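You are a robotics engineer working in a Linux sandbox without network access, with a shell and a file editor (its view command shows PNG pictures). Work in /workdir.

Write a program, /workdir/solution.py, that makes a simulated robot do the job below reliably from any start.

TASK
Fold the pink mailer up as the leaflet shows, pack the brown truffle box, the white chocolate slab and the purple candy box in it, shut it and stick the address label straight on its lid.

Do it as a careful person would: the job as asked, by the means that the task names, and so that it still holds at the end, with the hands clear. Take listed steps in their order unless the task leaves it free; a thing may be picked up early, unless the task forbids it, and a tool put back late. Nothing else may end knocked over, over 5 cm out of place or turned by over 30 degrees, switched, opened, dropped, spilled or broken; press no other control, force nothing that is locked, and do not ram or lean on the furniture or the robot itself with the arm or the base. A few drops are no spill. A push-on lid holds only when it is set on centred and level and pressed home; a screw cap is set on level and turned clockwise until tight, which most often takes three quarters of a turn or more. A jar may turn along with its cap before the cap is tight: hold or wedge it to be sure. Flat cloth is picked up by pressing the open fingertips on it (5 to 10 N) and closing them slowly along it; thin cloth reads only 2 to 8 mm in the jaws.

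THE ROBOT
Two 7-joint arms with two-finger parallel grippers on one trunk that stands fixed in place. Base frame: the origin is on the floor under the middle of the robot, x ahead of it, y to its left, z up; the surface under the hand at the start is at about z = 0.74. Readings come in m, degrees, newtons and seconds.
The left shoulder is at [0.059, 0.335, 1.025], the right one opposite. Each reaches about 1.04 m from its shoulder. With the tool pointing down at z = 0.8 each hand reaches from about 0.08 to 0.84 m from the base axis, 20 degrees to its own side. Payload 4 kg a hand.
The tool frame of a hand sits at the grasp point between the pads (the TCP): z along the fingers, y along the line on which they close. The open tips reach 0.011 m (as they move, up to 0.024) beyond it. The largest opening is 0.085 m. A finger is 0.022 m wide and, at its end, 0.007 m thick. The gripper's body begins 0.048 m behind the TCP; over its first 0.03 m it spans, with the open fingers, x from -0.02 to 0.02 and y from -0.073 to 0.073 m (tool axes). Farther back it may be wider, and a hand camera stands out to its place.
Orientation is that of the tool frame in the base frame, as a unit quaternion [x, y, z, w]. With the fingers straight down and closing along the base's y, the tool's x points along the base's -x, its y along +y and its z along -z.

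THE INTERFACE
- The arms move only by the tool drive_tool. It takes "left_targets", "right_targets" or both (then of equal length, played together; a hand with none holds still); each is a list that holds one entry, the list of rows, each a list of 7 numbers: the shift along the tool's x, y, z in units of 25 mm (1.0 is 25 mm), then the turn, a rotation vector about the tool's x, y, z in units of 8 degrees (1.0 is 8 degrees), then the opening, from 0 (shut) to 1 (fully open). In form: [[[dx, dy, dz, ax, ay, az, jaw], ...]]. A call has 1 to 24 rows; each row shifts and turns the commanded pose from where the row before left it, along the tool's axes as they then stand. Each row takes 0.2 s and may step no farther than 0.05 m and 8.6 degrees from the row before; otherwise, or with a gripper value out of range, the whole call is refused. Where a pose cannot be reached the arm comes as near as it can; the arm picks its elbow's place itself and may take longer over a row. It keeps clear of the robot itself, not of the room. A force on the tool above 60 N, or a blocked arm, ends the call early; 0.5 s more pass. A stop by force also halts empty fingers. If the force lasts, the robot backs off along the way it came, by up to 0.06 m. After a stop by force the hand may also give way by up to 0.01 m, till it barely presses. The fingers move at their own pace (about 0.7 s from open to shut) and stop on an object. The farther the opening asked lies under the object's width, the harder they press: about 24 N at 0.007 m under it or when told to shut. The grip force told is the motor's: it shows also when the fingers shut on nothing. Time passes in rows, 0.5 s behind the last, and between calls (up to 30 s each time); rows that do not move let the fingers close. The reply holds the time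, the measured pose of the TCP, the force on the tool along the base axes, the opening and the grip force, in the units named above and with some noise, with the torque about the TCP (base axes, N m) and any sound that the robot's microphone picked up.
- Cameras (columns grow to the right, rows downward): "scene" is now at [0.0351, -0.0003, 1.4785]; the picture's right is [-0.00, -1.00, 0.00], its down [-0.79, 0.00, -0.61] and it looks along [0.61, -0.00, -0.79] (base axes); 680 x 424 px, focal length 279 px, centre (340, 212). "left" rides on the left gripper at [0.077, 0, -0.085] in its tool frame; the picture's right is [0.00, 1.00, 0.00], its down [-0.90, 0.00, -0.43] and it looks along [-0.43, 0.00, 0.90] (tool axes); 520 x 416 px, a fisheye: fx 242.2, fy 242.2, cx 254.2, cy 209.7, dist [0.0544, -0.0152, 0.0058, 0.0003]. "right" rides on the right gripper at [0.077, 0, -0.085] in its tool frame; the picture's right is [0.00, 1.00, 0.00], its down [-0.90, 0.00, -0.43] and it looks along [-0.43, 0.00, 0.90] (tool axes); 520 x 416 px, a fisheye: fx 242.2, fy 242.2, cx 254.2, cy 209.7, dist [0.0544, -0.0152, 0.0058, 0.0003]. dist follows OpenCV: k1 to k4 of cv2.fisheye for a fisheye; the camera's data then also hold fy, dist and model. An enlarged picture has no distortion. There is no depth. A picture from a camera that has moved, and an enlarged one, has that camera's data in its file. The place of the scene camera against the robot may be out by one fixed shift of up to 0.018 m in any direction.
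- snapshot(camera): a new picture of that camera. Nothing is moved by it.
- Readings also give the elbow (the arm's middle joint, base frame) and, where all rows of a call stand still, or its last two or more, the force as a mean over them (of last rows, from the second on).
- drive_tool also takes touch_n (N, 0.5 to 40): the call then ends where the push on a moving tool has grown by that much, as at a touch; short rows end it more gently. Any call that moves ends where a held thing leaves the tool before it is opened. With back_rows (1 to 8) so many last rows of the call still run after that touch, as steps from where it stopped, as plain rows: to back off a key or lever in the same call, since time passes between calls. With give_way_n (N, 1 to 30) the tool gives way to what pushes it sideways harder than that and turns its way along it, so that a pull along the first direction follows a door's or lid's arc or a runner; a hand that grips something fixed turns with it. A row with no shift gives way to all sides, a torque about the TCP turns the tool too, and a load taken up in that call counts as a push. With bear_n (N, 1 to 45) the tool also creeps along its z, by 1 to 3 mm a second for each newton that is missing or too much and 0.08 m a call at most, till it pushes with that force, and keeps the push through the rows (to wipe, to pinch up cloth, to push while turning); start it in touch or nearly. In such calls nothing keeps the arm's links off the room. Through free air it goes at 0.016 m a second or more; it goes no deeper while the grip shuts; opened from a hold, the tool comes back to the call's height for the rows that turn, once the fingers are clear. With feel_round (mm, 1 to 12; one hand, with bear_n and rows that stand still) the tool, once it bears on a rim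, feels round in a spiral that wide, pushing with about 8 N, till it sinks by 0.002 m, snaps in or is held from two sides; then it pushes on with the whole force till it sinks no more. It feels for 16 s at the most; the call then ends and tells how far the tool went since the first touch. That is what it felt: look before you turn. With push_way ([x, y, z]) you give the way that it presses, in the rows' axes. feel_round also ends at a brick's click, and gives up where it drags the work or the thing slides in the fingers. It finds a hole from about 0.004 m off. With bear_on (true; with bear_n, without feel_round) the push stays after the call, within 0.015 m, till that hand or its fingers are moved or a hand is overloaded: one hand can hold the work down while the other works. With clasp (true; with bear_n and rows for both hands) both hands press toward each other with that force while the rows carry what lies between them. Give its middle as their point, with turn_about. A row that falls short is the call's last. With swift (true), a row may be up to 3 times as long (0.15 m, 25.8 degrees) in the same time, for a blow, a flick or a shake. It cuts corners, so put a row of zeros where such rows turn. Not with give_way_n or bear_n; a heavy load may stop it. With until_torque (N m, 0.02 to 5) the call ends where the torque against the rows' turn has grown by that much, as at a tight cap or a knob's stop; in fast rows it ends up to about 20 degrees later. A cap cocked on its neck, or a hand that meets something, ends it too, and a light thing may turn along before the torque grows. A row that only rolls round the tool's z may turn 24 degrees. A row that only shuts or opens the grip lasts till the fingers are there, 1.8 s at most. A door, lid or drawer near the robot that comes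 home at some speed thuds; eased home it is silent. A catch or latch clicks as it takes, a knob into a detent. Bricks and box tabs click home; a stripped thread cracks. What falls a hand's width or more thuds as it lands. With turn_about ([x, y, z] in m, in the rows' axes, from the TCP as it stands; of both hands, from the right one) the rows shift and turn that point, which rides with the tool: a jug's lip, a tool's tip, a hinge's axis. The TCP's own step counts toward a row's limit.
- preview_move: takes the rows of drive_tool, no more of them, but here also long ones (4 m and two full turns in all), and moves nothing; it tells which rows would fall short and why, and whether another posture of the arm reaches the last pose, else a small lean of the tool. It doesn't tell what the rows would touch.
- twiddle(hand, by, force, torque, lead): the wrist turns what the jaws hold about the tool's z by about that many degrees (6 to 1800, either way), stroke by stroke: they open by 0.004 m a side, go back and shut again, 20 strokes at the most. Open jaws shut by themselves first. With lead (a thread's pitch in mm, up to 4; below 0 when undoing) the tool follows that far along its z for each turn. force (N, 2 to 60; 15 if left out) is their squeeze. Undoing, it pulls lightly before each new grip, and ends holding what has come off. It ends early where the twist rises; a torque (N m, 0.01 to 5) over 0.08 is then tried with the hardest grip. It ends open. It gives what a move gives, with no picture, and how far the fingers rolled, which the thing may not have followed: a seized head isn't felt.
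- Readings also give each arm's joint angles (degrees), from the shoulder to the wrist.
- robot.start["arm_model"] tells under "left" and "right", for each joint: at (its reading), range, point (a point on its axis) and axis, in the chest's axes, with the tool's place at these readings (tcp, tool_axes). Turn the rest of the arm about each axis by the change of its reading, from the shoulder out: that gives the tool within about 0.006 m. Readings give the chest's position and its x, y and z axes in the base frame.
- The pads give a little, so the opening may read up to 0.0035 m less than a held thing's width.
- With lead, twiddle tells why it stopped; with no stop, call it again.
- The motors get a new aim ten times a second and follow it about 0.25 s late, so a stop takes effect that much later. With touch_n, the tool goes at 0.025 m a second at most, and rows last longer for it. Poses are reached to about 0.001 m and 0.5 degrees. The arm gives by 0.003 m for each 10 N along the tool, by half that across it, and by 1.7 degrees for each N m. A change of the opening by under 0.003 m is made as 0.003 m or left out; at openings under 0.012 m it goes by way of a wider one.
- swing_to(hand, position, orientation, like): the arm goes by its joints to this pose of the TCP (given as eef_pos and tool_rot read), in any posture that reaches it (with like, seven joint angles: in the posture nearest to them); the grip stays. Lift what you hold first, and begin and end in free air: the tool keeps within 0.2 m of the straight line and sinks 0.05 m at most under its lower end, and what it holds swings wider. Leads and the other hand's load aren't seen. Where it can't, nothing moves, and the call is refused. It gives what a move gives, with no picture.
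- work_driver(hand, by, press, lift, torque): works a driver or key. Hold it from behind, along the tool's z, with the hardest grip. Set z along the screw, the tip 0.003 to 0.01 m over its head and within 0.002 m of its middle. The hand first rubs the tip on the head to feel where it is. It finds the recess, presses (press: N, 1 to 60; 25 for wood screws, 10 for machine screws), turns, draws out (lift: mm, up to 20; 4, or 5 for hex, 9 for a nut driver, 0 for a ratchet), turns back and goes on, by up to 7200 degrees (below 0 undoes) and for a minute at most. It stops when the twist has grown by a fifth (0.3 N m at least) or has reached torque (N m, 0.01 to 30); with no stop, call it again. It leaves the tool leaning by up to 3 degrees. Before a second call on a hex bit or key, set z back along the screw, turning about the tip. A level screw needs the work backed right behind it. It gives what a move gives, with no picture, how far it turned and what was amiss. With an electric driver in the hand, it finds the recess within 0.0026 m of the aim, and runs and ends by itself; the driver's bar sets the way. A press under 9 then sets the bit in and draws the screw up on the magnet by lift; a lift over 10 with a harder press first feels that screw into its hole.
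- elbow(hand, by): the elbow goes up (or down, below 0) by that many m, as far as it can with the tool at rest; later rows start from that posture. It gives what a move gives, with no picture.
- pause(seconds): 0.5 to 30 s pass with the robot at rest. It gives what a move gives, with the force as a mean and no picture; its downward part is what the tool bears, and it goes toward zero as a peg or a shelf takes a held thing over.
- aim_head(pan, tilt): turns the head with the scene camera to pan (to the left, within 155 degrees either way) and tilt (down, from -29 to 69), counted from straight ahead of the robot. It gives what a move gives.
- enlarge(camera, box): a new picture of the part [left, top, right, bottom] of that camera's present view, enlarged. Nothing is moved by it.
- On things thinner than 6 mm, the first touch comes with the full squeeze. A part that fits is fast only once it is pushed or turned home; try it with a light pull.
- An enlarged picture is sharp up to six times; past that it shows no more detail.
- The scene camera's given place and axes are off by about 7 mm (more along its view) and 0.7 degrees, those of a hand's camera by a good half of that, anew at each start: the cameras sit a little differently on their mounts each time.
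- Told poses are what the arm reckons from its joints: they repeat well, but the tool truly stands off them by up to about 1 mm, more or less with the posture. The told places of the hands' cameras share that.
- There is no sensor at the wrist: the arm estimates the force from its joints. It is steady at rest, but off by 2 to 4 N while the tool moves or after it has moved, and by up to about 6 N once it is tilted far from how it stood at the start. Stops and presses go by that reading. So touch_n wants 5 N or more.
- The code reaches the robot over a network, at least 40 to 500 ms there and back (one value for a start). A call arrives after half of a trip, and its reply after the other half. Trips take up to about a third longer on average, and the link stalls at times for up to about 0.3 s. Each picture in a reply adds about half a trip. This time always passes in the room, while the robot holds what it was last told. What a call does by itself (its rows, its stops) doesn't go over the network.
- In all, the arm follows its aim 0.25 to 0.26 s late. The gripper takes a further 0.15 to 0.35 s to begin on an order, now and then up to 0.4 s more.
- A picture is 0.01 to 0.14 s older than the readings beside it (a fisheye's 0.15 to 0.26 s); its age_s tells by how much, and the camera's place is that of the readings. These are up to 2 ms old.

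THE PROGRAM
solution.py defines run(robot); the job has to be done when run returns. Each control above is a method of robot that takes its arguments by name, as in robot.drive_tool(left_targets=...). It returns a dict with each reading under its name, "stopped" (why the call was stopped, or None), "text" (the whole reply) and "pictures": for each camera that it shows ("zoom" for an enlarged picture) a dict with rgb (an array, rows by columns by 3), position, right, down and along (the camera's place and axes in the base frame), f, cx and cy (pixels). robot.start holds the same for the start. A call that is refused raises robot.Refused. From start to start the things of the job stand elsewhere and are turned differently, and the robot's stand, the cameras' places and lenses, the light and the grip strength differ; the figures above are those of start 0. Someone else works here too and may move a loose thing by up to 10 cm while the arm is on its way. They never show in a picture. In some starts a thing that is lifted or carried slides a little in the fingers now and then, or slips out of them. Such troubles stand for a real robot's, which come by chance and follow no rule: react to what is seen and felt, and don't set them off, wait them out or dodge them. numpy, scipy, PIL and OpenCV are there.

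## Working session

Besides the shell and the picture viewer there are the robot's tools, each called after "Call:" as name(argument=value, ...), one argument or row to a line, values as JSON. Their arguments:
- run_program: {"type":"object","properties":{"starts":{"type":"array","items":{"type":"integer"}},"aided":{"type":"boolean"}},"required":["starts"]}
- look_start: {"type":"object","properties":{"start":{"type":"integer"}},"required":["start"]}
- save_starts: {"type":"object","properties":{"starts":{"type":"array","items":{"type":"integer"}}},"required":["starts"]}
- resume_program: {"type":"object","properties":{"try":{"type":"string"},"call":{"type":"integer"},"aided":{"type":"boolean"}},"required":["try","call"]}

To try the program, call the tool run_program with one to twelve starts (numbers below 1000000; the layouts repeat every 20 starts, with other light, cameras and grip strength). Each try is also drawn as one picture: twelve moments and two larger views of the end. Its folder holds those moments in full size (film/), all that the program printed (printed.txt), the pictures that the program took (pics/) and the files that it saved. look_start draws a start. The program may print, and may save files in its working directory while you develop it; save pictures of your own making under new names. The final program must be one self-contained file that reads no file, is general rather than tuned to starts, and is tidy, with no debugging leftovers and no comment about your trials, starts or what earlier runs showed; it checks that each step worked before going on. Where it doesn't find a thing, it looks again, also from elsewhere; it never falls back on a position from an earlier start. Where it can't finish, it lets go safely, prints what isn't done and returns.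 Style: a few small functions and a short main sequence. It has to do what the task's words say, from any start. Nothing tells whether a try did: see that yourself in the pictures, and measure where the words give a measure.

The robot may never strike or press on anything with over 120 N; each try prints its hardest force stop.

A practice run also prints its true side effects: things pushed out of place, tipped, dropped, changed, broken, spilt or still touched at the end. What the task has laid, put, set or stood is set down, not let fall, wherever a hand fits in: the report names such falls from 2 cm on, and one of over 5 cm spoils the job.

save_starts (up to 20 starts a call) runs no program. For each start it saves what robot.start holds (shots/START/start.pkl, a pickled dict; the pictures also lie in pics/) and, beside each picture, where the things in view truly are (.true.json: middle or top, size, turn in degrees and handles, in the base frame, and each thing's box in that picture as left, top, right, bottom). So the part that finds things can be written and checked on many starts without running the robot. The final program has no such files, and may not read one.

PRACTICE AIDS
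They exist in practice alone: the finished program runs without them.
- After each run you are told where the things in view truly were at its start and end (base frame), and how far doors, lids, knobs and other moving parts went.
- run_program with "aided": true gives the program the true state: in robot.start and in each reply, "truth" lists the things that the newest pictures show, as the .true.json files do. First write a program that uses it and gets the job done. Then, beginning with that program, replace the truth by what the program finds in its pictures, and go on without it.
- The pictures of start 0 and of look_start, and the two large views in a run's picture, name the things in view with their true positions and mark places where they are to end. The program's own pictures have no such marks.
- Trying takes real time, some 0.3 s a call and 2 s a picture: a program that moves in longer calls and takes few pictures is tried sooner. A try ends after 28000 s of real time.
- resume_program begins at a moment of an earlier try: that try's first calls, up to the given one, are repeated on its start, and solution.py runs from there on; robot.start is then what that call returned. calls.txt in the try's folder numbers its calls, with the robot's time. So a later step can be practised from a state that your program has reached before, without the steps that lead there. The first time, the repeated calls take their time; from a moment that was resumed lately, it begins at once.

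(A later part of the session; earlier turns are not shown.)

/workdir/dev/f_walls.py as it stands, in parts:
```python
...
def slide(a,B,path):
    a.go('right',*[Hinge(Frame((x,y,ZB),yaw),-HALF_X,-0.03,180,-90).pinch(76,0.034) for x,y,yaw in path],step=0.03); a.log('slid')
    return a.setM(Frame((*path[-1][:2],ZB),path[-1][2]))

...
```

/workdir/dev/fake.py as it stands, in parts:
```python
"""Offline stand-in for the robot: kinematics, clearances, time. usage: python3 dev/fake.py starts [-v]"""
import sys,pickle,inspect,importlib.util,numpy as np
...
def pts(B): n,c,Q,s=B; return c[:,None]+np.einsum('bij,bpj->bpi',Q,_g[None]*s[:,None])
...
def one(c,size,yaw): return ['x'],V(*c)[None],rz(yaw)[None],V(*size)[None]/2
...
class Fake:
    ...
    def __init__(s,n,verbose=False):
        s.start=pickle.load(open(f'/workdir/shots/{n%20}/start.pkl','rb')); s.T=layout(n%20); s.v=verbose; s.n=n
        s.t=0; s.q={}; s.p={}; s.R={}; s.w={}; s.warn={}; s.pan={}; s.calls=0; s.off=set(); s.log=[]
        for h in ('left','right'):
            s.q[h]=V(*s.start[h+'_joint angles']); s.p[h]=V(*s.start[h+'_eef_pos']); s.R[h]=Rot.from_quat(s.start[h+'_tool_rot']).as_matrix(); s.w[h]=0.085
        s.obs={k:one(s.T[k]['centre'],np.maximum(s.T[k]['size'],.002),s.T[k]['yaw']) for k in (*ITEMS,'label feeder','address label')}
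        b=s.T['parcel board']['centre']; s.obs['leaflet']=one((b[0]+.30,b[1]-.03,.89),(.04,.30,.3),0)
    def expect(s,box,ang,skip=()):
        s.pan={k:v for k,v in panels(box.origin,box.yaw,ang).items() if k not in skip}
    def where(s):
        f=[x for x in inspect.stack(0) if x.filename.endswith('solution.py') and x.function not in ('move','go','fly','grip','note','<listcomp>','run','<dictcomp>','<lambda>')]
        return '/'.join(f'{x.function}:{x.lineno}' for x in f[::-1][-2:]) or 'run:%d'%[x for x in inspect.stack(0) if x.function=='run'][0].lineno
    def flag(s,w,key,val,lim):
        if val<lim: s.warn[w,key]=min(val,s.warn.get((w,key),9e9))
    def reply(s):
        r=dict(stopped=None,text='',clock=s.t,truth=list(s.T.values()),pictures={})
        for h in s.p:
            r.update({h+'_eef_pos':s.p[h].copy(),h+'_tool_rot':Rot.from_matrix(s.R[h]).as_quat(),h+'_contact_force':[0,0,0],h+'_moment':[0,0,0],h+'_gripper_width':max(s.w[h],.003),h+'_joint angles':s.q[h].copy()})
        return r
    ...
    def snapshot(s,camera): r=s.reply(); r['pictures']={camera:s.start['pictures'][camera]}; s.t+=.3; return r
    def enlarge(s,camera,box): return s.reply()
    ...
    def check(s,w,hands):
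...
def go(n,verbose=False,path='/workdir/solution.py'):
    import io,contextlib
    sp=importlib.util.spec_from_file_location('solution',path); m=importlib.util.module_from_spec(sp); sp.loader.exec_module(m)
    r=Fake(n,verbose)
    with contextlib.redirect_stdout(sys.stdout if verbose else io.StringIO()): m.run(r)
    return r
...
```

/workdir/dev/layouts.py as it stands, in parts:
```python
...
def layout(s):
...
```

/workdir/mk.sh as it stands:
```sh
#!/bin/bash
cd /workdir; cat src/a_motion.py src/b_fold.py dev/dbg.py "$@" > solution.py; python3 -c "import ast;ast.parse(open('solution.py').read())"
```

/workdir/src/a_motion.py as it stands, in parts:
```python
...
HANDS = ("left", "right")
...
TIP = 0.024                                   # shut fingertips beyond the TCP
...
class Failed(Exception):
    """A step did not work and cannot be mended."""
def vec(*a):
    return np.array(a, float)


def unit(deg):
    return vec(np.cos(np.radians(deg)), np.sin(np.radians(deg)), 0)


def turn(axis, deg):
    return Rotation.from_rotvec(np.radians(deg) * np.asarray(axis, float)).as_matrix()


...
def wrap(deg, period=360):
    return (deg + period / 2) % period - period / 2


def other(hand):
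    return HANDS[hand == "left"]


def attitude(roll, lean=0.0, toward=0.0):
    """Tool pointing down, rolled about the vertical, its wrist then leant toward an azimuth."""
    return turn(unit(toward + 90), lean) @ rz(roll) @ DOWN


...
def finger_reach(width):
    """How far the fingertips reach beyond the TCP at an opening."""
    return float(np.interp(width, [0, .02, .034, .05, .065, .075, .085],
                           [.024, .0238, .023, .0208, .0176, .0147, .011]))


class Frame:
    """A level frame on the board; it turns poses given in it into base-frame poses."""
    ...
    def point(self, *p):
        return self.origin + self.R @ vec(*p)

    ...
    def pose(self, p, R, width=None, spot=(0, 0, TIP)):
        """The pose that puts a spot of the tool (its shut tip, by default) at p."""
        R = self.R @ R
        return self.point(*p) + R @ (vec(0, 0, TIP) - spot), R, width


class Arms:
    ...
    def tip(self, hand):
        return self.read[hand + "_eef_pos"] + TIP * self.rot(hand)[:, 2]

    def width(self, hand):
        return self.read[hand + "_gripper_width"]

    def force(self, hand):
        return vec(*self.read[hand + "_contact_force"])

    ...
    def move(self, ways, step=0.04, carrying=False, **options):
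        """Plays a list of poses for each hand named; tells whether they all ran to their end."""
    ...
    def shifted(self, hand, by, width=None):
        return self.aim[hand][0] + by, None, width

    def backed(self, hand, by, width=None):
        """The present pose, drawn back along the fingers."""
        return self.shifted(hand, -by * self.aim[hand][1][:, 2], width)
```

View /workdir/pics/g.png

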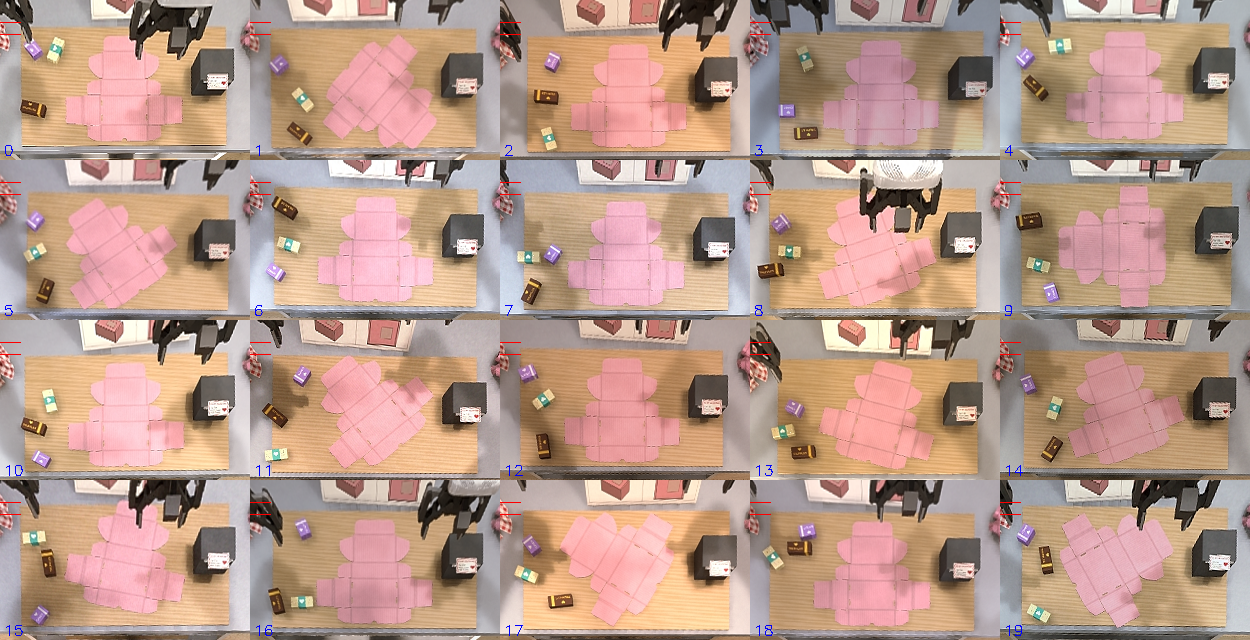

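```bash
cd /workdir; cat > src/b_fold.py <<'E'


# The mailer's frame: origin under the middle of its floor, x toward the lid, y to the left.
CARD = 0.003
HALF_X, HALF_Y = 0.0565, 0.093        # hinges round the floor
WALL, BACK, LID, FLAP = 0.0625, 0.0635, 0.109, 0.056
OUTER, RIM, INNER = 0.063, 0.007, 0.061
EAR_Y, WING_Y = 0.090, 0.082
SIDE = {"left": 1, "right": -1}
SCOOP = 0.05                          # opening while one finger works on an edge

# Room that the card, and a hand at work on it, take on the board: rectangles (x0, y0, x1, y1).
BLANK = [(-0.119, -0.14, 0.116, 0.14), (-0.057, -0.227, 0.057, 0.227), (0.12, -0.135, 0.21, 0.135),
         (0.2, -0.078, 0.285, 0.078)]
FLAP_ROOM = BLANK + [(0.28, 0.02, 0.315, 0.07), (-0.16, -0.09, -0.1, 0.0)]
SIDE_ROOM = {"left": [(-0.057, -0.227, 0.057, 0.227), (-0.045, 0.2, 0.005, 0.26), (-0.11, 0.09, 0.11, 0.19)],
             "right": [(-0.057, -0.227, 0.057, 0.1), (-0.05, -0.36, 0.01, -0.2), (-0.11, -0.31, 0.13, -0.09)]}


class Hinge(Frame):
    """A level crease: x runs out along the flat panel; lean is outward, roll is +-90 (jaws across it)."""

    def __init__(self, box, x, y, outward, roll):
        super().__init__(box.point(x, y, CARD / 2), box.yaw + outward)
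        self.roll = roll

    def at(self, xz, lean, width, spot=(0, 0, TIP)):
        return self.pose((xz[0], 0, xz[1]), attitude(self.roll, lean), width, spot)

    def pad(self, xz, lean, depth=0.0, width=SCOOP, finger=1):
        """The pad of the outer finger (or the inner one, -1) at xz, that far up from its tip."""
        return self.at(xz, lean, width, (0, -finger * np.sign(self.roll) * width / 2, finger_reach(width) - depth))

    def pinch(self, angle, radius=0.03, width=0.0, base=(0, 0)):
        return self.at(base + polar(radius, angle), 90 - angle, width)

    def behind(self, angle, lean, gap=0.0, radius=0.05):
        """The shut fingertip against the outside of the panel, when that stands at this angle."""
        back, up = (np.interp(angle, [90, 170], ends) for ends in ([0.0075, 0.002], [0.005, 0.001]))
        return self.at(polar(radius, angle) + polar(back + gap, angle - 90), lean, 0, (0, 0, TIP - up))


def polar(radius, deg):
    return radius * unit(deg)[:2]


def stay(pose, seconds):
    return [pose] * round(seconds / 0.2)


def fly(arms, ways):
    """Quick moves through free air."""
    return arms.move({hand: [*way, way[-1]] for hand, way in ways.items()}, step=0.1, swift=True)


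def raised(pose, by):
    return (pose[0] + (0, 0, by), *pose[1:])


def parked(hand):
    side = SIDE[hand]
    return vec(0.52, 0.40 * side, 0.97), attitude(135 * side), None


def pressing(pose):
    """The rows that bring a shut fingertip down on the card and load it."""
    return [raised(pose, z) for z in (0.012, 0.002, -0.008)]


def let_go(arms, hand, back=0.045):
    return [*stay((None, None, 0.03), 0.8), arms.backed(hand, back)]


def roomy(scene, shape, x, y, yaw, turns=(0,)):
    """The place near a wanted one where a shape keeps clear of the things about and of the board's far edge."""
    things, shape = scene.obstacles(), np.array(shape)

    def cost(box):
        local = box.local(things)[:, None, :2]
        clear = np.maximum(shape[:, :2] - local, local - shape[:, 2:]).max(axis=2).min()
        return np.linalg.norm(box.origin[:2] - (x, y)) + 0.002 * abs(box.yaw - yaw) - 10 * min(clear, 0.012)
    shifts = np.arange(-0.08, 0.081, 0.008)
    return min((Frame((x + dx, y + dy, scene.top), yaw + by) for dx in shifts for dy in shifts for by in turns), key=cost)


def way_to(scene, shape, box, goal):
    """Places by which the card slides and turns to a goal."""
    count = int(abs(goal.yaw - box.yaw) / 15) + 2
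    return [roomy(scene, shape, *(box.origin + t * (goal.origin - box.origin))[:2], box.yaw + t * (goal.yaw - box.yaw))
            for t in np.arange(1, count) / count] + [goal]


def lift_edge(arms, hand, hinge, length, push, hold=None):
    """Pushes on a flat panel's edge and takes it up by friction, which leaves it bent up."""
    floor, reach = -CARD / 2 - 0.001, length - push
    start = hinge.pad((length + 0.007, floor), 8)
    arms.move({hand: [raised(start, z) for z in (0.009, 0.003, 0)], **({other(hand): pressing(hold)} if hold else {})})
    arms.go(hand, hinge.pad((reach, floor), 8),
            *[hinge.pad(polar(reach, t) * (1, 1.05) - (0, CARD / 2), 8) for t in (5, 10, 16, 23, 30, 37, 44, 51)], step=0.007)
    arms.log("lift")  #dev
    return arms.force(hand) @ hinge.R @ (1, 0, 0.5) > 5


def scoop(arms, hand, hinge, length, angle):
    """Gets a finger under a lifted panel, raises it to an angle and pinches it."""
    lean = max(90 - angle - 2, 20)
    under = [hinge.pad(polar(length - 0.0025, t), max(min(lean, 78 - t), 90 - angle - 2), np.interp(t, [20, 70], [0.014, 0.026]))
             for t in np.linspace(20, angle - 12, 2 + (angle > 60) * 3)]
    arms.go(hand, hinge.pad((length - 0.011, 0.044), 14), hinge.pad((length + 0.008, 0.028), (14 + lean) / 2),
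            hinge.pad((length + 0.005, 0.006), lean), *under,
            hinge.pinch(angle, length - 0.028, 0.02), *stay(hinge.pinch(angle, length - 0.028), 0.6), step=0.02)
    arms.log("pinch")  #dev
    return arms.width(hand) > 0.0015


def turn_blank(arms, scene, box, by_flap=False):
    """Raises the front wall (or the flap), and by it turns the blank till its lid lies to the left."""
    x, outward, length, roll, held = ((HALF_X + BACK + LID, 0, FLAP, 90, 0.13) if by_flap else (-HALF_X, 180, WALL, -90, 0))
    hand = "right" if (box.yaw + outward) % 360 > 160 else "left"
    side, y = SIDE[other(hand)], 0.03 * (1 if by_flap else SIDE[hand])
    hinge = Hinge(box, x, y, outward, roll)
    hold = box.point(held, y, 0), attitude(-120 * side + 360 * side, 38, 90 * side), 0
    start = hinge.pad((length + 0.007, 0), 8)
    arms.expect("TF" if by_flap else "FW LFE RFE")  #dev
    fly(arms, {other(hand): [raised(hold, 0.15), raised(hold, 0.03)], hand: [raised(start, 0.15), raised(start, 0.03)]})
    if not (lift_edge(arms, hand, hinge, length, 0.011, hold) and scoop(arms, hand, hinge, length, 76)):
        raise Failed("no hold on the card")
    fly(arms, {other(hand): [arms.backed(other(hand), 0.06), parked(other(hand))]})
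    box = Frame(box.origin, 90 + wrap(box.yaw - 90 + (-90 if by_flap else 90)) - (-90 if by_flap else 90))
    goal = roomy(scene, FLAP_ROOM, 0.55, scene.middle[1] - (0.04 if by_flap else 0.08), 85, (-10, 0))
    places = way_to(scene, BLANK, box, goal)
    arms.expect_none(places, BLANK)  #dev
    peak, rest = (76, 52) if by_flap else (104, 68)
    angles = np.interp(range(len(places)), [0, 1], [90, peak]).clip(max=peak)
    arms.go(hand, *[Hinge(place, x, y, outward, roll).pinch(angle, length - 0.028) for place, angle in zip(places, angles)], step=0.03)
    hinge = Hinge(goal, x, y, outward, roll)
    arms.go(hand, *stay(hinge.pinch(peak, length - 0.028), 3.0 - min(2.4, 0.4 * len(places))),
            *[hinge.pinch(t, length - 0.028) for t in np.linspace(peak, rest, 6)[1:]])
    arms.go(hand, *let_go(arms, hand, 0.06))
    arms.log("turned")  #dev
    return goal


def side_hold(box, x, y):
    return box.pose((x, y, 0), attitude(-90, 31, 55), 0)


def raise_back(arms, box):
    """Takes the lid up by its flap, then creases the back wall so far over that it stays upright."""
    y, hold = 0.045, side_hold(box, *arms.variant(hold=(-0.025, 0.112)))
    flap, back = Hinge(box, HALF_X + BACK + LID, y, 0, 90), Hinge(box, HALF_X, y, 0, 90)
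    start = flap.pad((FLAP + 0.007, 0), 8)
    arms.expect("TF L BW LLW RLW LBE RBE", FW=60)  #dev
    fly(arms, {"right": [raised(hold, 0.10), raised(hold, 0.03)], "left": [raised(start, 0.12), raised(start, 0.03)]})
    if not (lift_edge(arms, "left", flap, FLAP, 0.009, hold) and scoop(arms, "left", flap, FLAP, 48)):
        raise Failed("no hold on the flap")

    def swung(wall, lid, tuck):
        return back.pinch(wall + lid + tuck, FLAP - 0.028, 0, polar(BACK, wall) + polar(LID, wall + lid))
    arms.go("left", *[swung(98 * t, 10 * min(1, 4 * t), 48 - 50 * t) for t in np.linspace(0, 1, 13)[1:]], *stay(swung(98, 10, -2), 1.6))
    arms.log("swing")  #dev
    arms.sweep(range(60, 101, 10), "right")  #dev
    arms.go("left", *[swung(wall, 10, 0) for wall in (86, 76, 66)], *stay((None, None, 0.03), 0.8))
    hold = side_hold(box, -0.015, 0.15)
    arms.expect("", BW=56, TF=10)  #dev
    fly(arms, {"left": [arms.backed("left", 0.05), back.at((0.23, 0.2), 45, 0), back.at((0.17, 0.095), 63, 0)],
               "right": [arms.shifted("right", (0, 0, 0.025)), raised(hold, 0.02)]})
    arms.log("rest1")  #dev

    def behind(angle, gap=0.0):
        return back.behind(angle, np.interp(angle, [60, 90, 140, 170], [64, 52, 26, 10]), gap)
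    arms.move({"left": [behind(55, 0.01)], "right": pressing(hold)})
    arms.sweep(range(60, 171, 10), "right")  #dev
    peak = arms.variant(peak=168)
    arms.go("left", *[behind(t) for t in np.linspace(60, peak, 13)])
    arms.log("peak")  #dev
    arms.go("left", *stay(behind(peak), 4.8))
    arms.log("held")  #dev
    arms.go("left", *[behind(t) for t in np.linspace(peak, 90, 7)[1:]], back.at((0.08, 0.08), 50, 0))
    arms.log("rest")  #dev
    arms.expect("", BW=90, L=0, FW=60, LBE=-20, RBE=-20)  #dev


def front_grip(box, hand, lean, angle=90, width=0.0, back=0.0, load=0.0):
    """A hand on the front wall, on its own side of the notch and leaning to that side."""
    side = SIDE[hand]
    R = turn((0, 1, 0), angle - 90) @ attitude(90 * side, lean, 90 * side)
    x, z = polar(0.038 - load, angle)
    return box.pose(vec(-HALF_X - x, 0.038 * side, z + CARD / 2) - back * R[:, 2], R, width)


def take_front(arms, scene, box, hand, angle, lean, shape, goal):
    """Pinches the front wall, slides the box by it to a goal and there holds it down, the wall upright."""
    arms.expect("FW")  #dev
    arms.go(hand, front_grip(box, hand, lean, angle, 0.035), *stay(front_grip(box, hand, lean, angle), 1.0))
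    arms.log("pinch")  #dev
    if arms.width(hand) < 0.0015:
        raise Failed("no hold on the front wall")
    places = way_to(scene, shape, box, goal)
    arms.expect_none(places, shape)  #dev
    arms.go(hand, *[front_grip(place, hand, lean) for place in places], front_grip(goal, hand, lean, load=0.008), step=0.03)
    arms.log("carried")  #dev
    return goal


def fold_ears(arms, box, hand):
    """Turns in the two ears on a hand's side, each so far that it springs back to a right angle."""
    side = SIDE[hand]

    def behind(end, angle, gap=0.0):
        along, across = turn((0, 0, end * side), angle) @ (0, side, 0), turn((0, 0, end * side), angle) @ (end, 0, 0)
        c, s = np.abs(unit(angle)[:2])
        p = vec(end * HALF_X, side * EAR_Y, 0.023) + 0.038 * along + (CARD / 2 + 0.011 * c + 0.0065 * s + gap) * across
        lean, toward = (np.interp(angle, [70, 110, 160], v) for v in ([52, 40, 34], [92, 125, 145])) if end > 0 else (20, 90)
        return box.pose(p, attitude(8 * side, lean, toward * side), 0, (0, 0, TIP - 0.004))
    arms.expect("FW")  #dev
    fly(arms, {hand: [box.pose((0.09, 0.22 * side, 0.1), attitude(25 * side, 40, 90 * side), 0),
                      box.pose((0.11, 0.16 * side, 0.05), attitude(15 * side, 52, 90 * side), 0)]})
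    for end in (1, -1):
        name = hand[0].upper() + "FB"[end > 0] + "E"  #dev
        arms.expect("FW " + name)  #dev
        arms.go(hand, behind(end, -28, 0.008), *[behind(end, t) for t in np.linspace(-20, 158 + 8 * (end > 0), 10)])
        arms.log("ear", [hand])  #dev
        arms.go(hand, *stay(behind(end, 158), 2.2), *[behind(end, t) for t in (120, 90, 60)],
                box.pose((0, 0.17 * side, 0.04), attitude(8 * side, 30, 90 * side), 0),
                *[box.pose((-0.1, 0.17 * side, 0.035), attitude(8 * side, 20, 90 * side), 0)] * (end > 0))
        arms.expect("FW", **{name: 88})  #dev
        arms.log("eared", [hand])  #dev


def roll_side(arms, box, hand):
    """Raises a side wall, rolls its inner half over the ears and squeezes it till its tabs hold."""
    side, x = SIDE[hand], -0.02
    inner, outer = (Hinge(box, x, side * y, 90 * side, -90 * side) for y in (HALF_Y + OUTER + RIM, HALF_Y))
    start = inner.pad((INNER + 0.007, 0), 8)
    c = hand[0].upper()  #dev
    arms.expect(f"FW {c}IW {c}WT {c}OW")  #dev
    arms.go(hand, raised(start, 0.04), raised(start, 0.02), step=0.045)
    if not (lift_edge(arms, hand, inner, INNER, 0.009) and scoop(arms, hand, inner, INNER, 48)):
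        raise Failed("no hold on the side wall")

    def swung(wall, panel):
        return outer.pinch(panel, INNER - 0.028, 0, polar(OUTER + RIM - 0.004 * min(1, wall / 30), wall))
    arms.go(hand, *[swung(t, np.interp(t, [0, 45, 90], [48, 93, 110])) for t in np.linspace(0, 90, 11)[1:]],
            *stay(swung(90, 110), 1.0), swung(75, 100), swung(60, 88), *stay((None, None, 0.03), 0.8))
    arms.log("up", [hand])  #dev
    arms.go(hand, arms.backed(hand, 0.045), outer.at((0.1, 0.14), 20, 0))
    arms.expect("FW", **{c + "OW": 45, c + "IW": 18})  #dev
    arms.go(hand, outer.at((0.12, 0.07), 45, 0), outer.behind(35, 52, 0.008))
    arms.expect(f"FW {c}IW {c}WT {c}OW")  #dev
    arms.go(hand, *[outer.behind(t, np.interp(t, [40, 90], [52, 20])) for t in (45, 55, 65, 75, 85, 90)],
            *[outer.pad((0.007, z), 22, 0, width, -1) for z, width in ((0.06, 0.012), (0.066, 0.03), (0.072, 0.045), (0.076, 0.05), (0.078, 0.05))])
    arms.log("outer", [hand])  #dev
    over = (((-0.008, 0.088), 26, 0.05), ((-0.025, 0.088), 30, 0.05), ((-0.038, 0.076), 30, 0.05), ((-0.042, 0.062), 22, 0.049))
    down = (((-0.039, 0.046), 13, 0.0435), ((-0.03, 0.032), 6, 0.034), ((-0.018, 0.023), 2, 0.021))
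    arms.go(hand, *[outer.pad(xz, lean, 0, width, -1) for xz, lean, width in over], step=0.012)
    arms.log("over", [hand])  #dev
    arms.go(hand, *[outer.pad(xz, lean, 0, width, -1) for xz, lean, width in down], step=0.008)
    arms.log("down", [hand])  #dev
    arms.go(hand, *[outer.at((-RIM / 2, 0.02), 0, width) for width in (0.012, 0.004, 0, 0, 0)])
    arms.log("squeeze", [hand])  #dev
    locked = arms.width(hand) < 0.013
    arms.go(hand, *stay((None, None, 0.03), 0.8), outer.at((-RIM / 2, 0.10), 0, 0.03))
    arms.log("locked", [hand])  #dev
    arms.expect("FW", **{c + "OW": 90, c + "IW": 90, c + "WT": 90})  #dev
    if not locked:
        raise Failed("a side wall did not lock")


def fold_box(arms, scene):
    box = scene.find_box()
    if abs(wrap(box.yaw)) > 100:
        box = scene.find_box(turn_blank(arms, scene, box, by_flap=True))
    box = scene.find_box(turn_blank(arms, scene, box))
    raise_back(arms, box)
    box = scene.find_box(box)
    fly(arms, {"left": [box.pose((0.2, 0.08, 0.12), attitude(90, 25, 0), 0), parked("left")],
               "right": [arms.backed("right", 0.07), front_grip(box, "right", 20, 70, 0.035, 0.08), front_grip(box, "right", 20, 70, 0.035, 0.045)]})
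    goal = roomy(scene, SIDE_ROOM["left"], 0.45, scene.middle[1] - 0.02, 0, (-8, 0, 8))
    box = scene.find_box(take_front(arms, scene, box, "right", 70, 20, BLANK[:2], goal))
    fold_ears(arms, box, "left")
    roll_side(arms, scene.find_box(box), "left")
    box = scene.find_box(box)
    arms.move({"right": let_go(arms, "right", 0.06), "left": [box.pose((-0.04, 0.09, 0.13), attitude(40, 15, 90), 0.035)]})
    fly(arms, {"right": [box.pose((-0.03, -0.2, 0.14), attitude(-20, 20, -90), 0)], "left": [front_grip(box, "left", 20, 85, 0.035, 0.07)]})
    goal = roomy(scene, SIDE_ROOM["right"], 0.45, scene.middle[1] + 0.09, 0, (-16, -8, 0, 8))
    box = scene.find_box(take_front(arms, scene, box, "left", 85, 20, SIDE_ROOM["right"][:1], goal))
    fold_ears(arms, box, "right")
    roll_side(arms, scene.find_box(box), "right")
    return scene.find_box(box)
E
cat > dev/dbg.py <<'E'

# ---------------- development helpers (truth) ----------------
ZB=0.748; RESUME=None; VARIANTS={}
ITEMS_T=('brown truffle box','white chocolate slab','purple candy box')
def _proj(c,P):
    d=np.asarray(P,float)-c['position']; z=d@c['along']
    return np.stack([c['cx']+c['f']*(d@c['right'])/z,c['cy']+c['f']*(d@c['down'])/z],-1)
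class Dev(Arms):
    def __init__(s,robot):
        s.T={}; s.fake=type(robot).__name__=='Fake'; s.ang={}; s.tr(robot.start); super().__init__(robot)
        if RESUME and not s.fake:
            for h,(p,q,w) in RESUME.items(): s.aim[h]=(vec(*p),Rotation.from_quat(q).as_matrix(),w)
        r=robot.snapshot(camera='scene'); s.tr(r); s.cam=r['pictures']['scene']; s.setM()
        s.key=tuple(np.round(s.T['brown truffle box']['centre'][:2],2)) if 'brown truffle box' in s.T else None
    def variant(s,**k):
        (n,v),=k.items(); v=VARIANTS.get(s.key,{}).get(n,v); print('variant',n,v); return v
    def note(s,r):
        super().note(r); s.tr(r)
        if s.fake: return r
        open('aims.txt','a').write(repr((round(r['clock'],1),{h:(p.round(5).tolist(),Rotation.from_matrix(R).as_quat().round(6).tolist(),float(w)) for h,(p,R,w) in s.aim.items()}))+'\n')
        open('joints.txt','a').write('%.1f %s %s\n'%(r['clock'],np.round(r['left_joint angles']).astype(int).tolist(),np.round(r['right_joint angles']).astype(int).tolist()))
        notes=[l for l in r['text'].split('\n') if l and not l.startswith(('stops so far','clock','left_','right_','chest','head','left joints','right joints'))]
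        if notes: s.out('NOTE t%.0f'%r['clock'],' | '.join(notes)[:260], [np.round(s.read[h+'_joint angles']).tolist() for h in HANDS if h+' hand out' in r['text']])
        return r
    def out(s,*a):
        if s.fake: print(*a)
        else: print(*a,file=open('log.txt','a'))
    def tr(s,r):
        s.now={t['name']:t for t in r.get('truth',[])}; s.T.update(s.now)
    def setM(s,expect=None):
        if s.fake and hasattr(s,'box'):
            s.box=expect or s.box; return s.box
        m=s.T['pink mailer']; yaw=wrap(m['yaw']+90)
        s.box=Frame((*m['centre'][:2],ZB),yaw); return s.box
    def see(s,tag='',at=(0.03,0,0.05),r=0.2):
        P=s.box.point(*at); u=_proj(s.cam,P); k=r*s.cam['f']/((P-s.cam['position'])@s.cam['along'])
        s.tr(s.robot.enlarge(camera='scene',box=[int(u[0]-k),int(u[1]-k*.7),int(u[0]+k),int(u[1]+k*.7)]))
    def snap(s,cam): s.tr(s.robot.snapshot(camera=cam))
    def log(s,tag,hands=HANDS):
        o=['%-8s'%tag,'t%.0f'%s.read['clock']]
        for h in hands:
            if np.linalg.norm(s.tip(h)-s.box.origin)<0.4: o+=[h[0],'%.0f,%.0f,%.0f'%tuple(s.box.local(s.tip(h))*1000),'F%.0f,%.0f,%.0f'%tuple(s.force(h)@s.box.R),'w%.1f'%(s.width(h)*1000)]
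        m=s.now.get('pink mailer')
        if m: o+=['| d%.0f,%.0f,%.0f'%tuple(s.box.local(m['centre'])*1000),'y%.0f'%wrap(m['yaw']+90-s.box.yaw),'tilt%s'%m.get('tilt')]
        o+=[''.join(w[0] for w in n.split()[2:]).upper()+'=%.0f'%t['now'] for n,t in sorted(s.now.items()) if 'now' in t and (abs(t['now'])>3 or 'back wall' in n)]
        s.out(*o)
    def expect(s,skip='',**ang):
        s.ang={**s.ang,**ang}; s.skip=skip
        if s.fake: s.robot.expect(s.box,s.ang,skip.split())
    def expect_none(s,places,shape):
        s.out('way',[(*np.round(p.origin[:2],3).tolist(),round(p.yaw)) for p in places[::max(1,len(places)-1)]])
        if s.fake: s.robot.pan={}; s.robot.slide(places,shape)
    def sweep(s,angles,hand):
        if s.fake:
            for b in angles: s.expect('TF L BW' if b>200 else '',BW=b,L=0); s.robot.check('sweep%d'%b,[hand])
            s.expect('TF L BW LLW RLW LBE RBE')
class TrueScene:
    def __init__(s,arms):
        s.a=arms; s.top=ZB; T=arms.T
        s.middle=vec(*T['parcel board']['centre'][:2]) if 'parcel board' in T else vec(*T['address label']['centre'][:2])+(0.047,0.32)
    def obstacles(s):
        P=[(s.middle[0]+0.26,s.middle[1]+y,0) for y in np.arange(-.3,.3,.03)]; T=s.a.T
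        for n in ITEMS_T:
            F=Frame(T[n]['centre'],T[n]['yaw']); P+=[F.point(x*T[n]['size'][0],y*T[n]['size'][1],0) for x in (-.5,0,.5) for y in (-.5,.5)]
        P+=[(s.middle[0]+.011+x,s.middle[1]-.32+y,0) for x in (-.06,-.03,0,.03,.06) for y in (-.06,-.03,0,.03,.06)]
        return np.array(P)
    def find_box(s,guess=None): return s.a.setM(guess)
E
cat > dev/e5.py <<'E'
def run(robot):
    a=Dev(robot)
    for h in ('left','right','scene'):
        if not a.fake and not all(n in a.T for n in (*ITEMS_T,'address label')): a.snap(h)
    sc=TrueScene(a)
    try:
        fold_box(a,sc)
        a.go('left',*let_go(a,'left',0.07)); fly(a,{h:[parked(h)] for h in HANDS}); a.log('end')
    except Failed as e:
        print('FAILED',e)
    a.see(r=0.22)
E
python3 - <<'E'
s=open('dev/fake.py').read()
s=s.replace("    def where(s):","""    def slide(s,places,shape):
        sh=np.array(shape)
        for k,B in s.obs.items():
            if k in s.off or k=='address label': continue
            P=pts(B).reshape(-1,3)
            for p in places:
                l=p.local(P)[:,None,:2]; s.flag(s.where(),'card-'+k,np.maximum(sh[:,:2]-l,l-sh[:,2:]).max(2).min()*1000,6)
    def where(s):""")
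s=s.replace("one((b[0]+.30,b[1]-.03,.89),(.04,.30,.3),0)","one((b[0]+.29,b[1]-.03,.89),(.04,.36,.3),0)")
s=s.replace("'<dictcomp>','<lambda>')","'<dictcomp>','<lambda>','expect_none','sweep','fold_box')")
s=s.replace("or 'run:%d'%[x for x in inspect.stack(0) if x.function=='run'][0].lineno","or 'top:%d'%[x for x in inspect.stack(0) if x.function in ('run','fold_box')][0].lineno")
s=s.replace("s.T=layout(n%20);","s.T=layout(n%20); s.start['truth']=list(s.T.values());")
open('dev/fake.py','w').write(s)
E
./mk.sh dev/e5.py; time python3 dev/fake.py 0,11
```

```text
time [10, 10]
turn_blank:285/lift_edge:257 | hands block/link 7 [0]
turn_blank:284 | right j2 7 [11]
real	0m1.398s
user	0m1.743s
sys	0m0.140s
```

```bash
cd /workdir; python3 - <<'E'
s=open('dev/fake.py').read()
s=s.replace("h+'_contact_force':[0,0,0]","h+'_contact_force':[0,0,20]")
open('dev/fake.py','w').write(s)
E
time python3 dev/fake.py all 2>&1 | cut -c1-170
```

```text
time [180, 204, 180, 182, 180, 182, 180, 183, 178, 178, 184, 181, 183, 180, 181, 179, 179, 178, 180, 183]
turn_blank:285/lift_edge:257 | hands block/link 3 [13, 15, 0, 16, 10, 7, 12, 18, 3, 2, 4, 6]
turn_blank:285/scoop:268 | hands block/link 2 [13, 15, 0, 10, 7, 2, 3, 12, 16, 6, 18, 4]
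raise_back:319 | arms 24 [5, 14, 7, 12, 11, 10, 2, 0, 18, 6, 3, 4, 9, 16, 19, 17, 15, 8, 13]
raise_back:319 | left IK -317 [1, 3, 19, 2, 0, 11]
raise_back:319 | left j4 margin 0 [0, 2, 3, 11, 19]
raise_back:319 | left j4 2 [0, 2, 3, 11, 19]
sweep60 | arms 24 [5, 14, 7, 12, 10, 11, 2, 0, 18, 6, 3, 4, 9, 16, 17, 15, 8, 13]
sweep70 | arms 24 [5, 14, 7, 12, 10, 11, 2, 0, 18, 6, 3, 4, 9, 16, 17, 15, 8, 13]
sweep80 | arms 24 [5, 14, 7, 12, 10, 11, 2, 0, 18, 6, 3, 4, 9, 16, 17, 15, 8, 13]
sweep80 | right link-LBE 2 ALL
sweep90 | arms 24 [5, 14, 7, 12, 10, 11, 2, 0, 18, 6, 3, 4, 9, 16, 17, 15, 8, 13]
sweep90 | right link-LBE -3 ALL
sweep100 | arms 24 [5, 14, 7, 12, 10, 11, 2, 0, 18, 6, 3, 4, 9, 16, 17, 15, 8, 13]
sweep100 | right link-LBE -6 ALL
sweep100 | right block-LLW -3 ALL
raise_back:322 | arms 46 [14, 5, 11, 7, 12, 10, 19, 3, 0, 2, 18, 6, 9, 4, 17]
raise_back:331 | left link-L 2 ALL
fold_ears:376 | left j7 margin 0 [10, 5, 7, 12, 19, 0, 11, 3, 9, 8, 4, 14, 18]
fold_ears:381 | left j7 margin 4 [12, 0, 10, 5, 11, 7, 8, 9]
roll_side:403 | hands palm/cam 2 ALL
roll_side:408 | left link-LIW -7 ALL
roll_side:410 | left tip-LFE 0 ALL
roll_side:417 | left tip-LFE 0 ALL
roll_side:419 | left tip-LFE -4 ALL
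roll_side:403 | hands cam/palm 2 ALL
roll_side:408 | right link-RIW -7 ALL
roll_side:410 | right tip-RFE 0 ALL
roll_side:417 | right tip-RFE 0 ALL
roll_side:419 | right tip-RFE -4 ALL
turn_blank:284 | left j2 -75 [1]
turn_blank:284 | right j2 6 [14, 3, 11, 1]
turn_blank:284 | left j1 margin 0 [1]
turn_blank:284 | left IK -961 [12, 7, 5, 10, 1]
turn_blank:285/lift_edge:256 | left IK -41 [1]
turn_blank:285/lift_edge:256 | left j1 margin 0 [1]
turn_blank:285/lift_edge:256 | left j2 -79 [1]
turn_blank:285/scoop:268 | right j4 margin 0 [1, 3, 11, 14]
turn_blank:285/scoop:268 | right IK -64 [14, 3, 11, 1]
turn_blank:287 | left j2 -76 [1]
turn_blank:294 | right j4 margin 1 [1]
turn_blank:294 | right j4 10 [1]
turn_blank:296 | right IK -383 [1]
turn_blank:296 | hands cam/wrist -6 [1]
turn_blank:296 | right j4 margin 0 [1]
turn_blank:296 | right j4 2 [1]
turn_blank:296 | hands body/wrist -20 [1]
turn_blank:296 | hands palm/wrist -34 [1]
turn_blank:298 | right IK -497 [1]
turn_blank:298 | hands palm/wrist -34 [1]
turn_blank:298 | right j4 margin 0 [1]
turn_blank:298 | right j4 2 [1]
turn_blank:298 | hands body/wrist -39 [1]
turn_blank:284 | right IK -134 [1]
turn_blank:284 | hands body/wrist -25 [1]
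turn_blank:284 | right j4 margin 0 [1]
turn_blank:284 | right j4 2 [1]
turn_blank:284 | right j6 margin 1 [1]
turn_blank:285/scoop:268 | right link-label feeder 1 [1]
raise_back:313 | left j2 -68 [1]
raise_back:313 | right j7 margin 2 [1]
raise_back:314/lift_edge:256 | left j2 -71 [1]
raise_back:314/lift_edge:257 | left j2 -71 [1]
raise_back:314/scoop:268 | left j2 -92 [1]
raise_back:319 | left j2 -83 [1]
raise_back:319 | left j1 margin 0 [1]
raise_back:322 | left IK -257 [1, 19, 3]
raise_back:322 | left j1 margin 0 [1]
raise_back:322 | left j2 -62 [1]
raise_back:325 | left j2 -107 [1]
raise_back:331 | left j2 -110 [1]
raise_back:331 | left elbow z 890 [1]
raise_back:334 | left j2 -108 [1]
raise_back:334 | left j1 margin 0 [1]
raise_back:334 | left IK -96 [1]
raise_back:338 | left IK -33 [1]
raise_back:338 | left j1 margin 0 [1]
raise_back:338 | left j2 -102 [1]
top:436 | left j2 -87 [1]
top:436 | right j7 margin 0 [1]
take_front:354 | right j7 margin 4 [1]
fold_ears:376 | left j2 -116 [1]
fold_ears:376 | left elbow z 842 [1]
fold_ears:381 | left j2 -117 [1]
fold_ears:381 | left elbow z 841 [1]
fold_ears:381 | left j1 margin 2 [1]
fold_ears:383 | left j1 margin 3 [1]
fold_ears:383 | left j2 -102 [1]
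roll_side:397 | left j2 -77 [1]
roll_side:398/lift_edge:256 | left j2 -73 [1]
roll_side:398/lift_edge:257 | left j2 -73 [1]
roll_side:398/scoop:268 | left j2 -94 [1]
roll_side:403 | left j2 -89 [1]
roll_side:403 | left j1 margin 0 [1]
roll_side:403 | left IK -147 [1]
roll_side:406 | left j2 -70 [1]
roll_side:408 | left j2 -110 [1]
roll_side:408 | left elbow z 886 [1]
roll_side:410 | left j2 -105 [1]
roll_side:415 | left j2 -83 [1]
roll_side:417 | left j2 -78 [1]
roll_side:417 | left j1 margin 1 [1]
roll_side:419 | left j1 margin 0 [1]
roll_side:419 | left j2 -75 [1]
roll_side:422 | left j1 margin 0 [1]
roll_side:422 | left j2 -75 [1]
top:443 | left j1 margin 3 [1]
top:443 | left j2 -67 [1]
top:444 | left j2 -58 [1]
take_front:354 | left j2 -60 [1]
take_front:354 | left j1 margin 3 [1]
take_front:360 | left j2 -65 [1]
fold_ears:376 | right j7 margin 2 [1]
top:524 | left j2 -65 [1]
turn_blank:284 | hands block/link -2 [13, 15, 3, 18, 12, 7, 6, 4, 2]
raise_back:322 | left j4 margin 0 [3, 19]
raise_back:322 | left j4 2 [3, 19]
raise_back:334 | arms 63 [19, 7, 5, 12, 10, 11, 14, 3]
turn_blank:291 | card-white chocolate slab 2 [4]
turn_blank:284 | left j7 margin 0 [7, 10, 12, 5]
turn_blank:284 | left j6 margin 0 [5, 7, 10, 12]
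turn_blank:285/lift_edge:256 | arms 25 [12, 7, 10, 5]
turn_blank:285/lift_edge:257 | arms 19 [12, 7, 10, 5, 13]
turn_blank:285/scoop:268 | arms 10 [12, 7, 10, 5]
raise_back:313 | arms 32 [7, 10, 5, 12, 19]
raise_back:314/lift_edge:256 | arms 69 [7, 5, 19, 12, 10]
raise_back:314/lift_edge:257 | arms 72 [7, 5, 12, 10, 19]
raise_back:314/scoop:268 | arms 112 [5, 7, 19, 12, 10]
raise_back:338 | arms 84 [19, 7, 5, 12, 10]
turn_blank:284 | arms 19 [12, 7, 10]
turn_blank:287 | arms 52 [7, 12, 10]
turn_blank:284 | hands block/knuckle 8 [13]
roll_side:398/scoop:268 | left link-brown truffle box 3 [13]
raise_back:314/scoop:268 | left knuckle-white chocolate slab 4 [14]
raise_back:314/scoop:268 | left link-white chocolate slab 7 [14]
roll_side:398/scoop:268 | left link-white chocolate slab 5 [14]
raise_back:314/scoop:268 | left knuckle-brown truffle box 2 [15]
turn_blank:296 | left IK -351 [19]
turn_blank:296 | left j4 margin 0 [19]
turn_blank:296 | left j4 2 [19]
turn_blank:296 | hands wrist/cam -18 [19]
turn_blank:296 | hands wrist/body -39 [19]
turn_blank:298 | left IK -328 [19]
turn_blank:298 | hands wrist/body -39 [19]
turn_blank:298 | left j4 margin 0 [19]
turn_blank:298 | left j4 2 [19]
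raise_back:313 | left IK -116 [19]
raise_back:313 | hands wrist/wrist -27 [19]
raise_back:313 | left j4 margin 0 [19]
raise_back:313 | left j4 2 [19]
raise_back:313 | left j6 margin 0 [19]
raise_back:322 | left j6 margin 0 [19]
real	1m20.947s
user	2m33.207s
sys	0m5.242s
```

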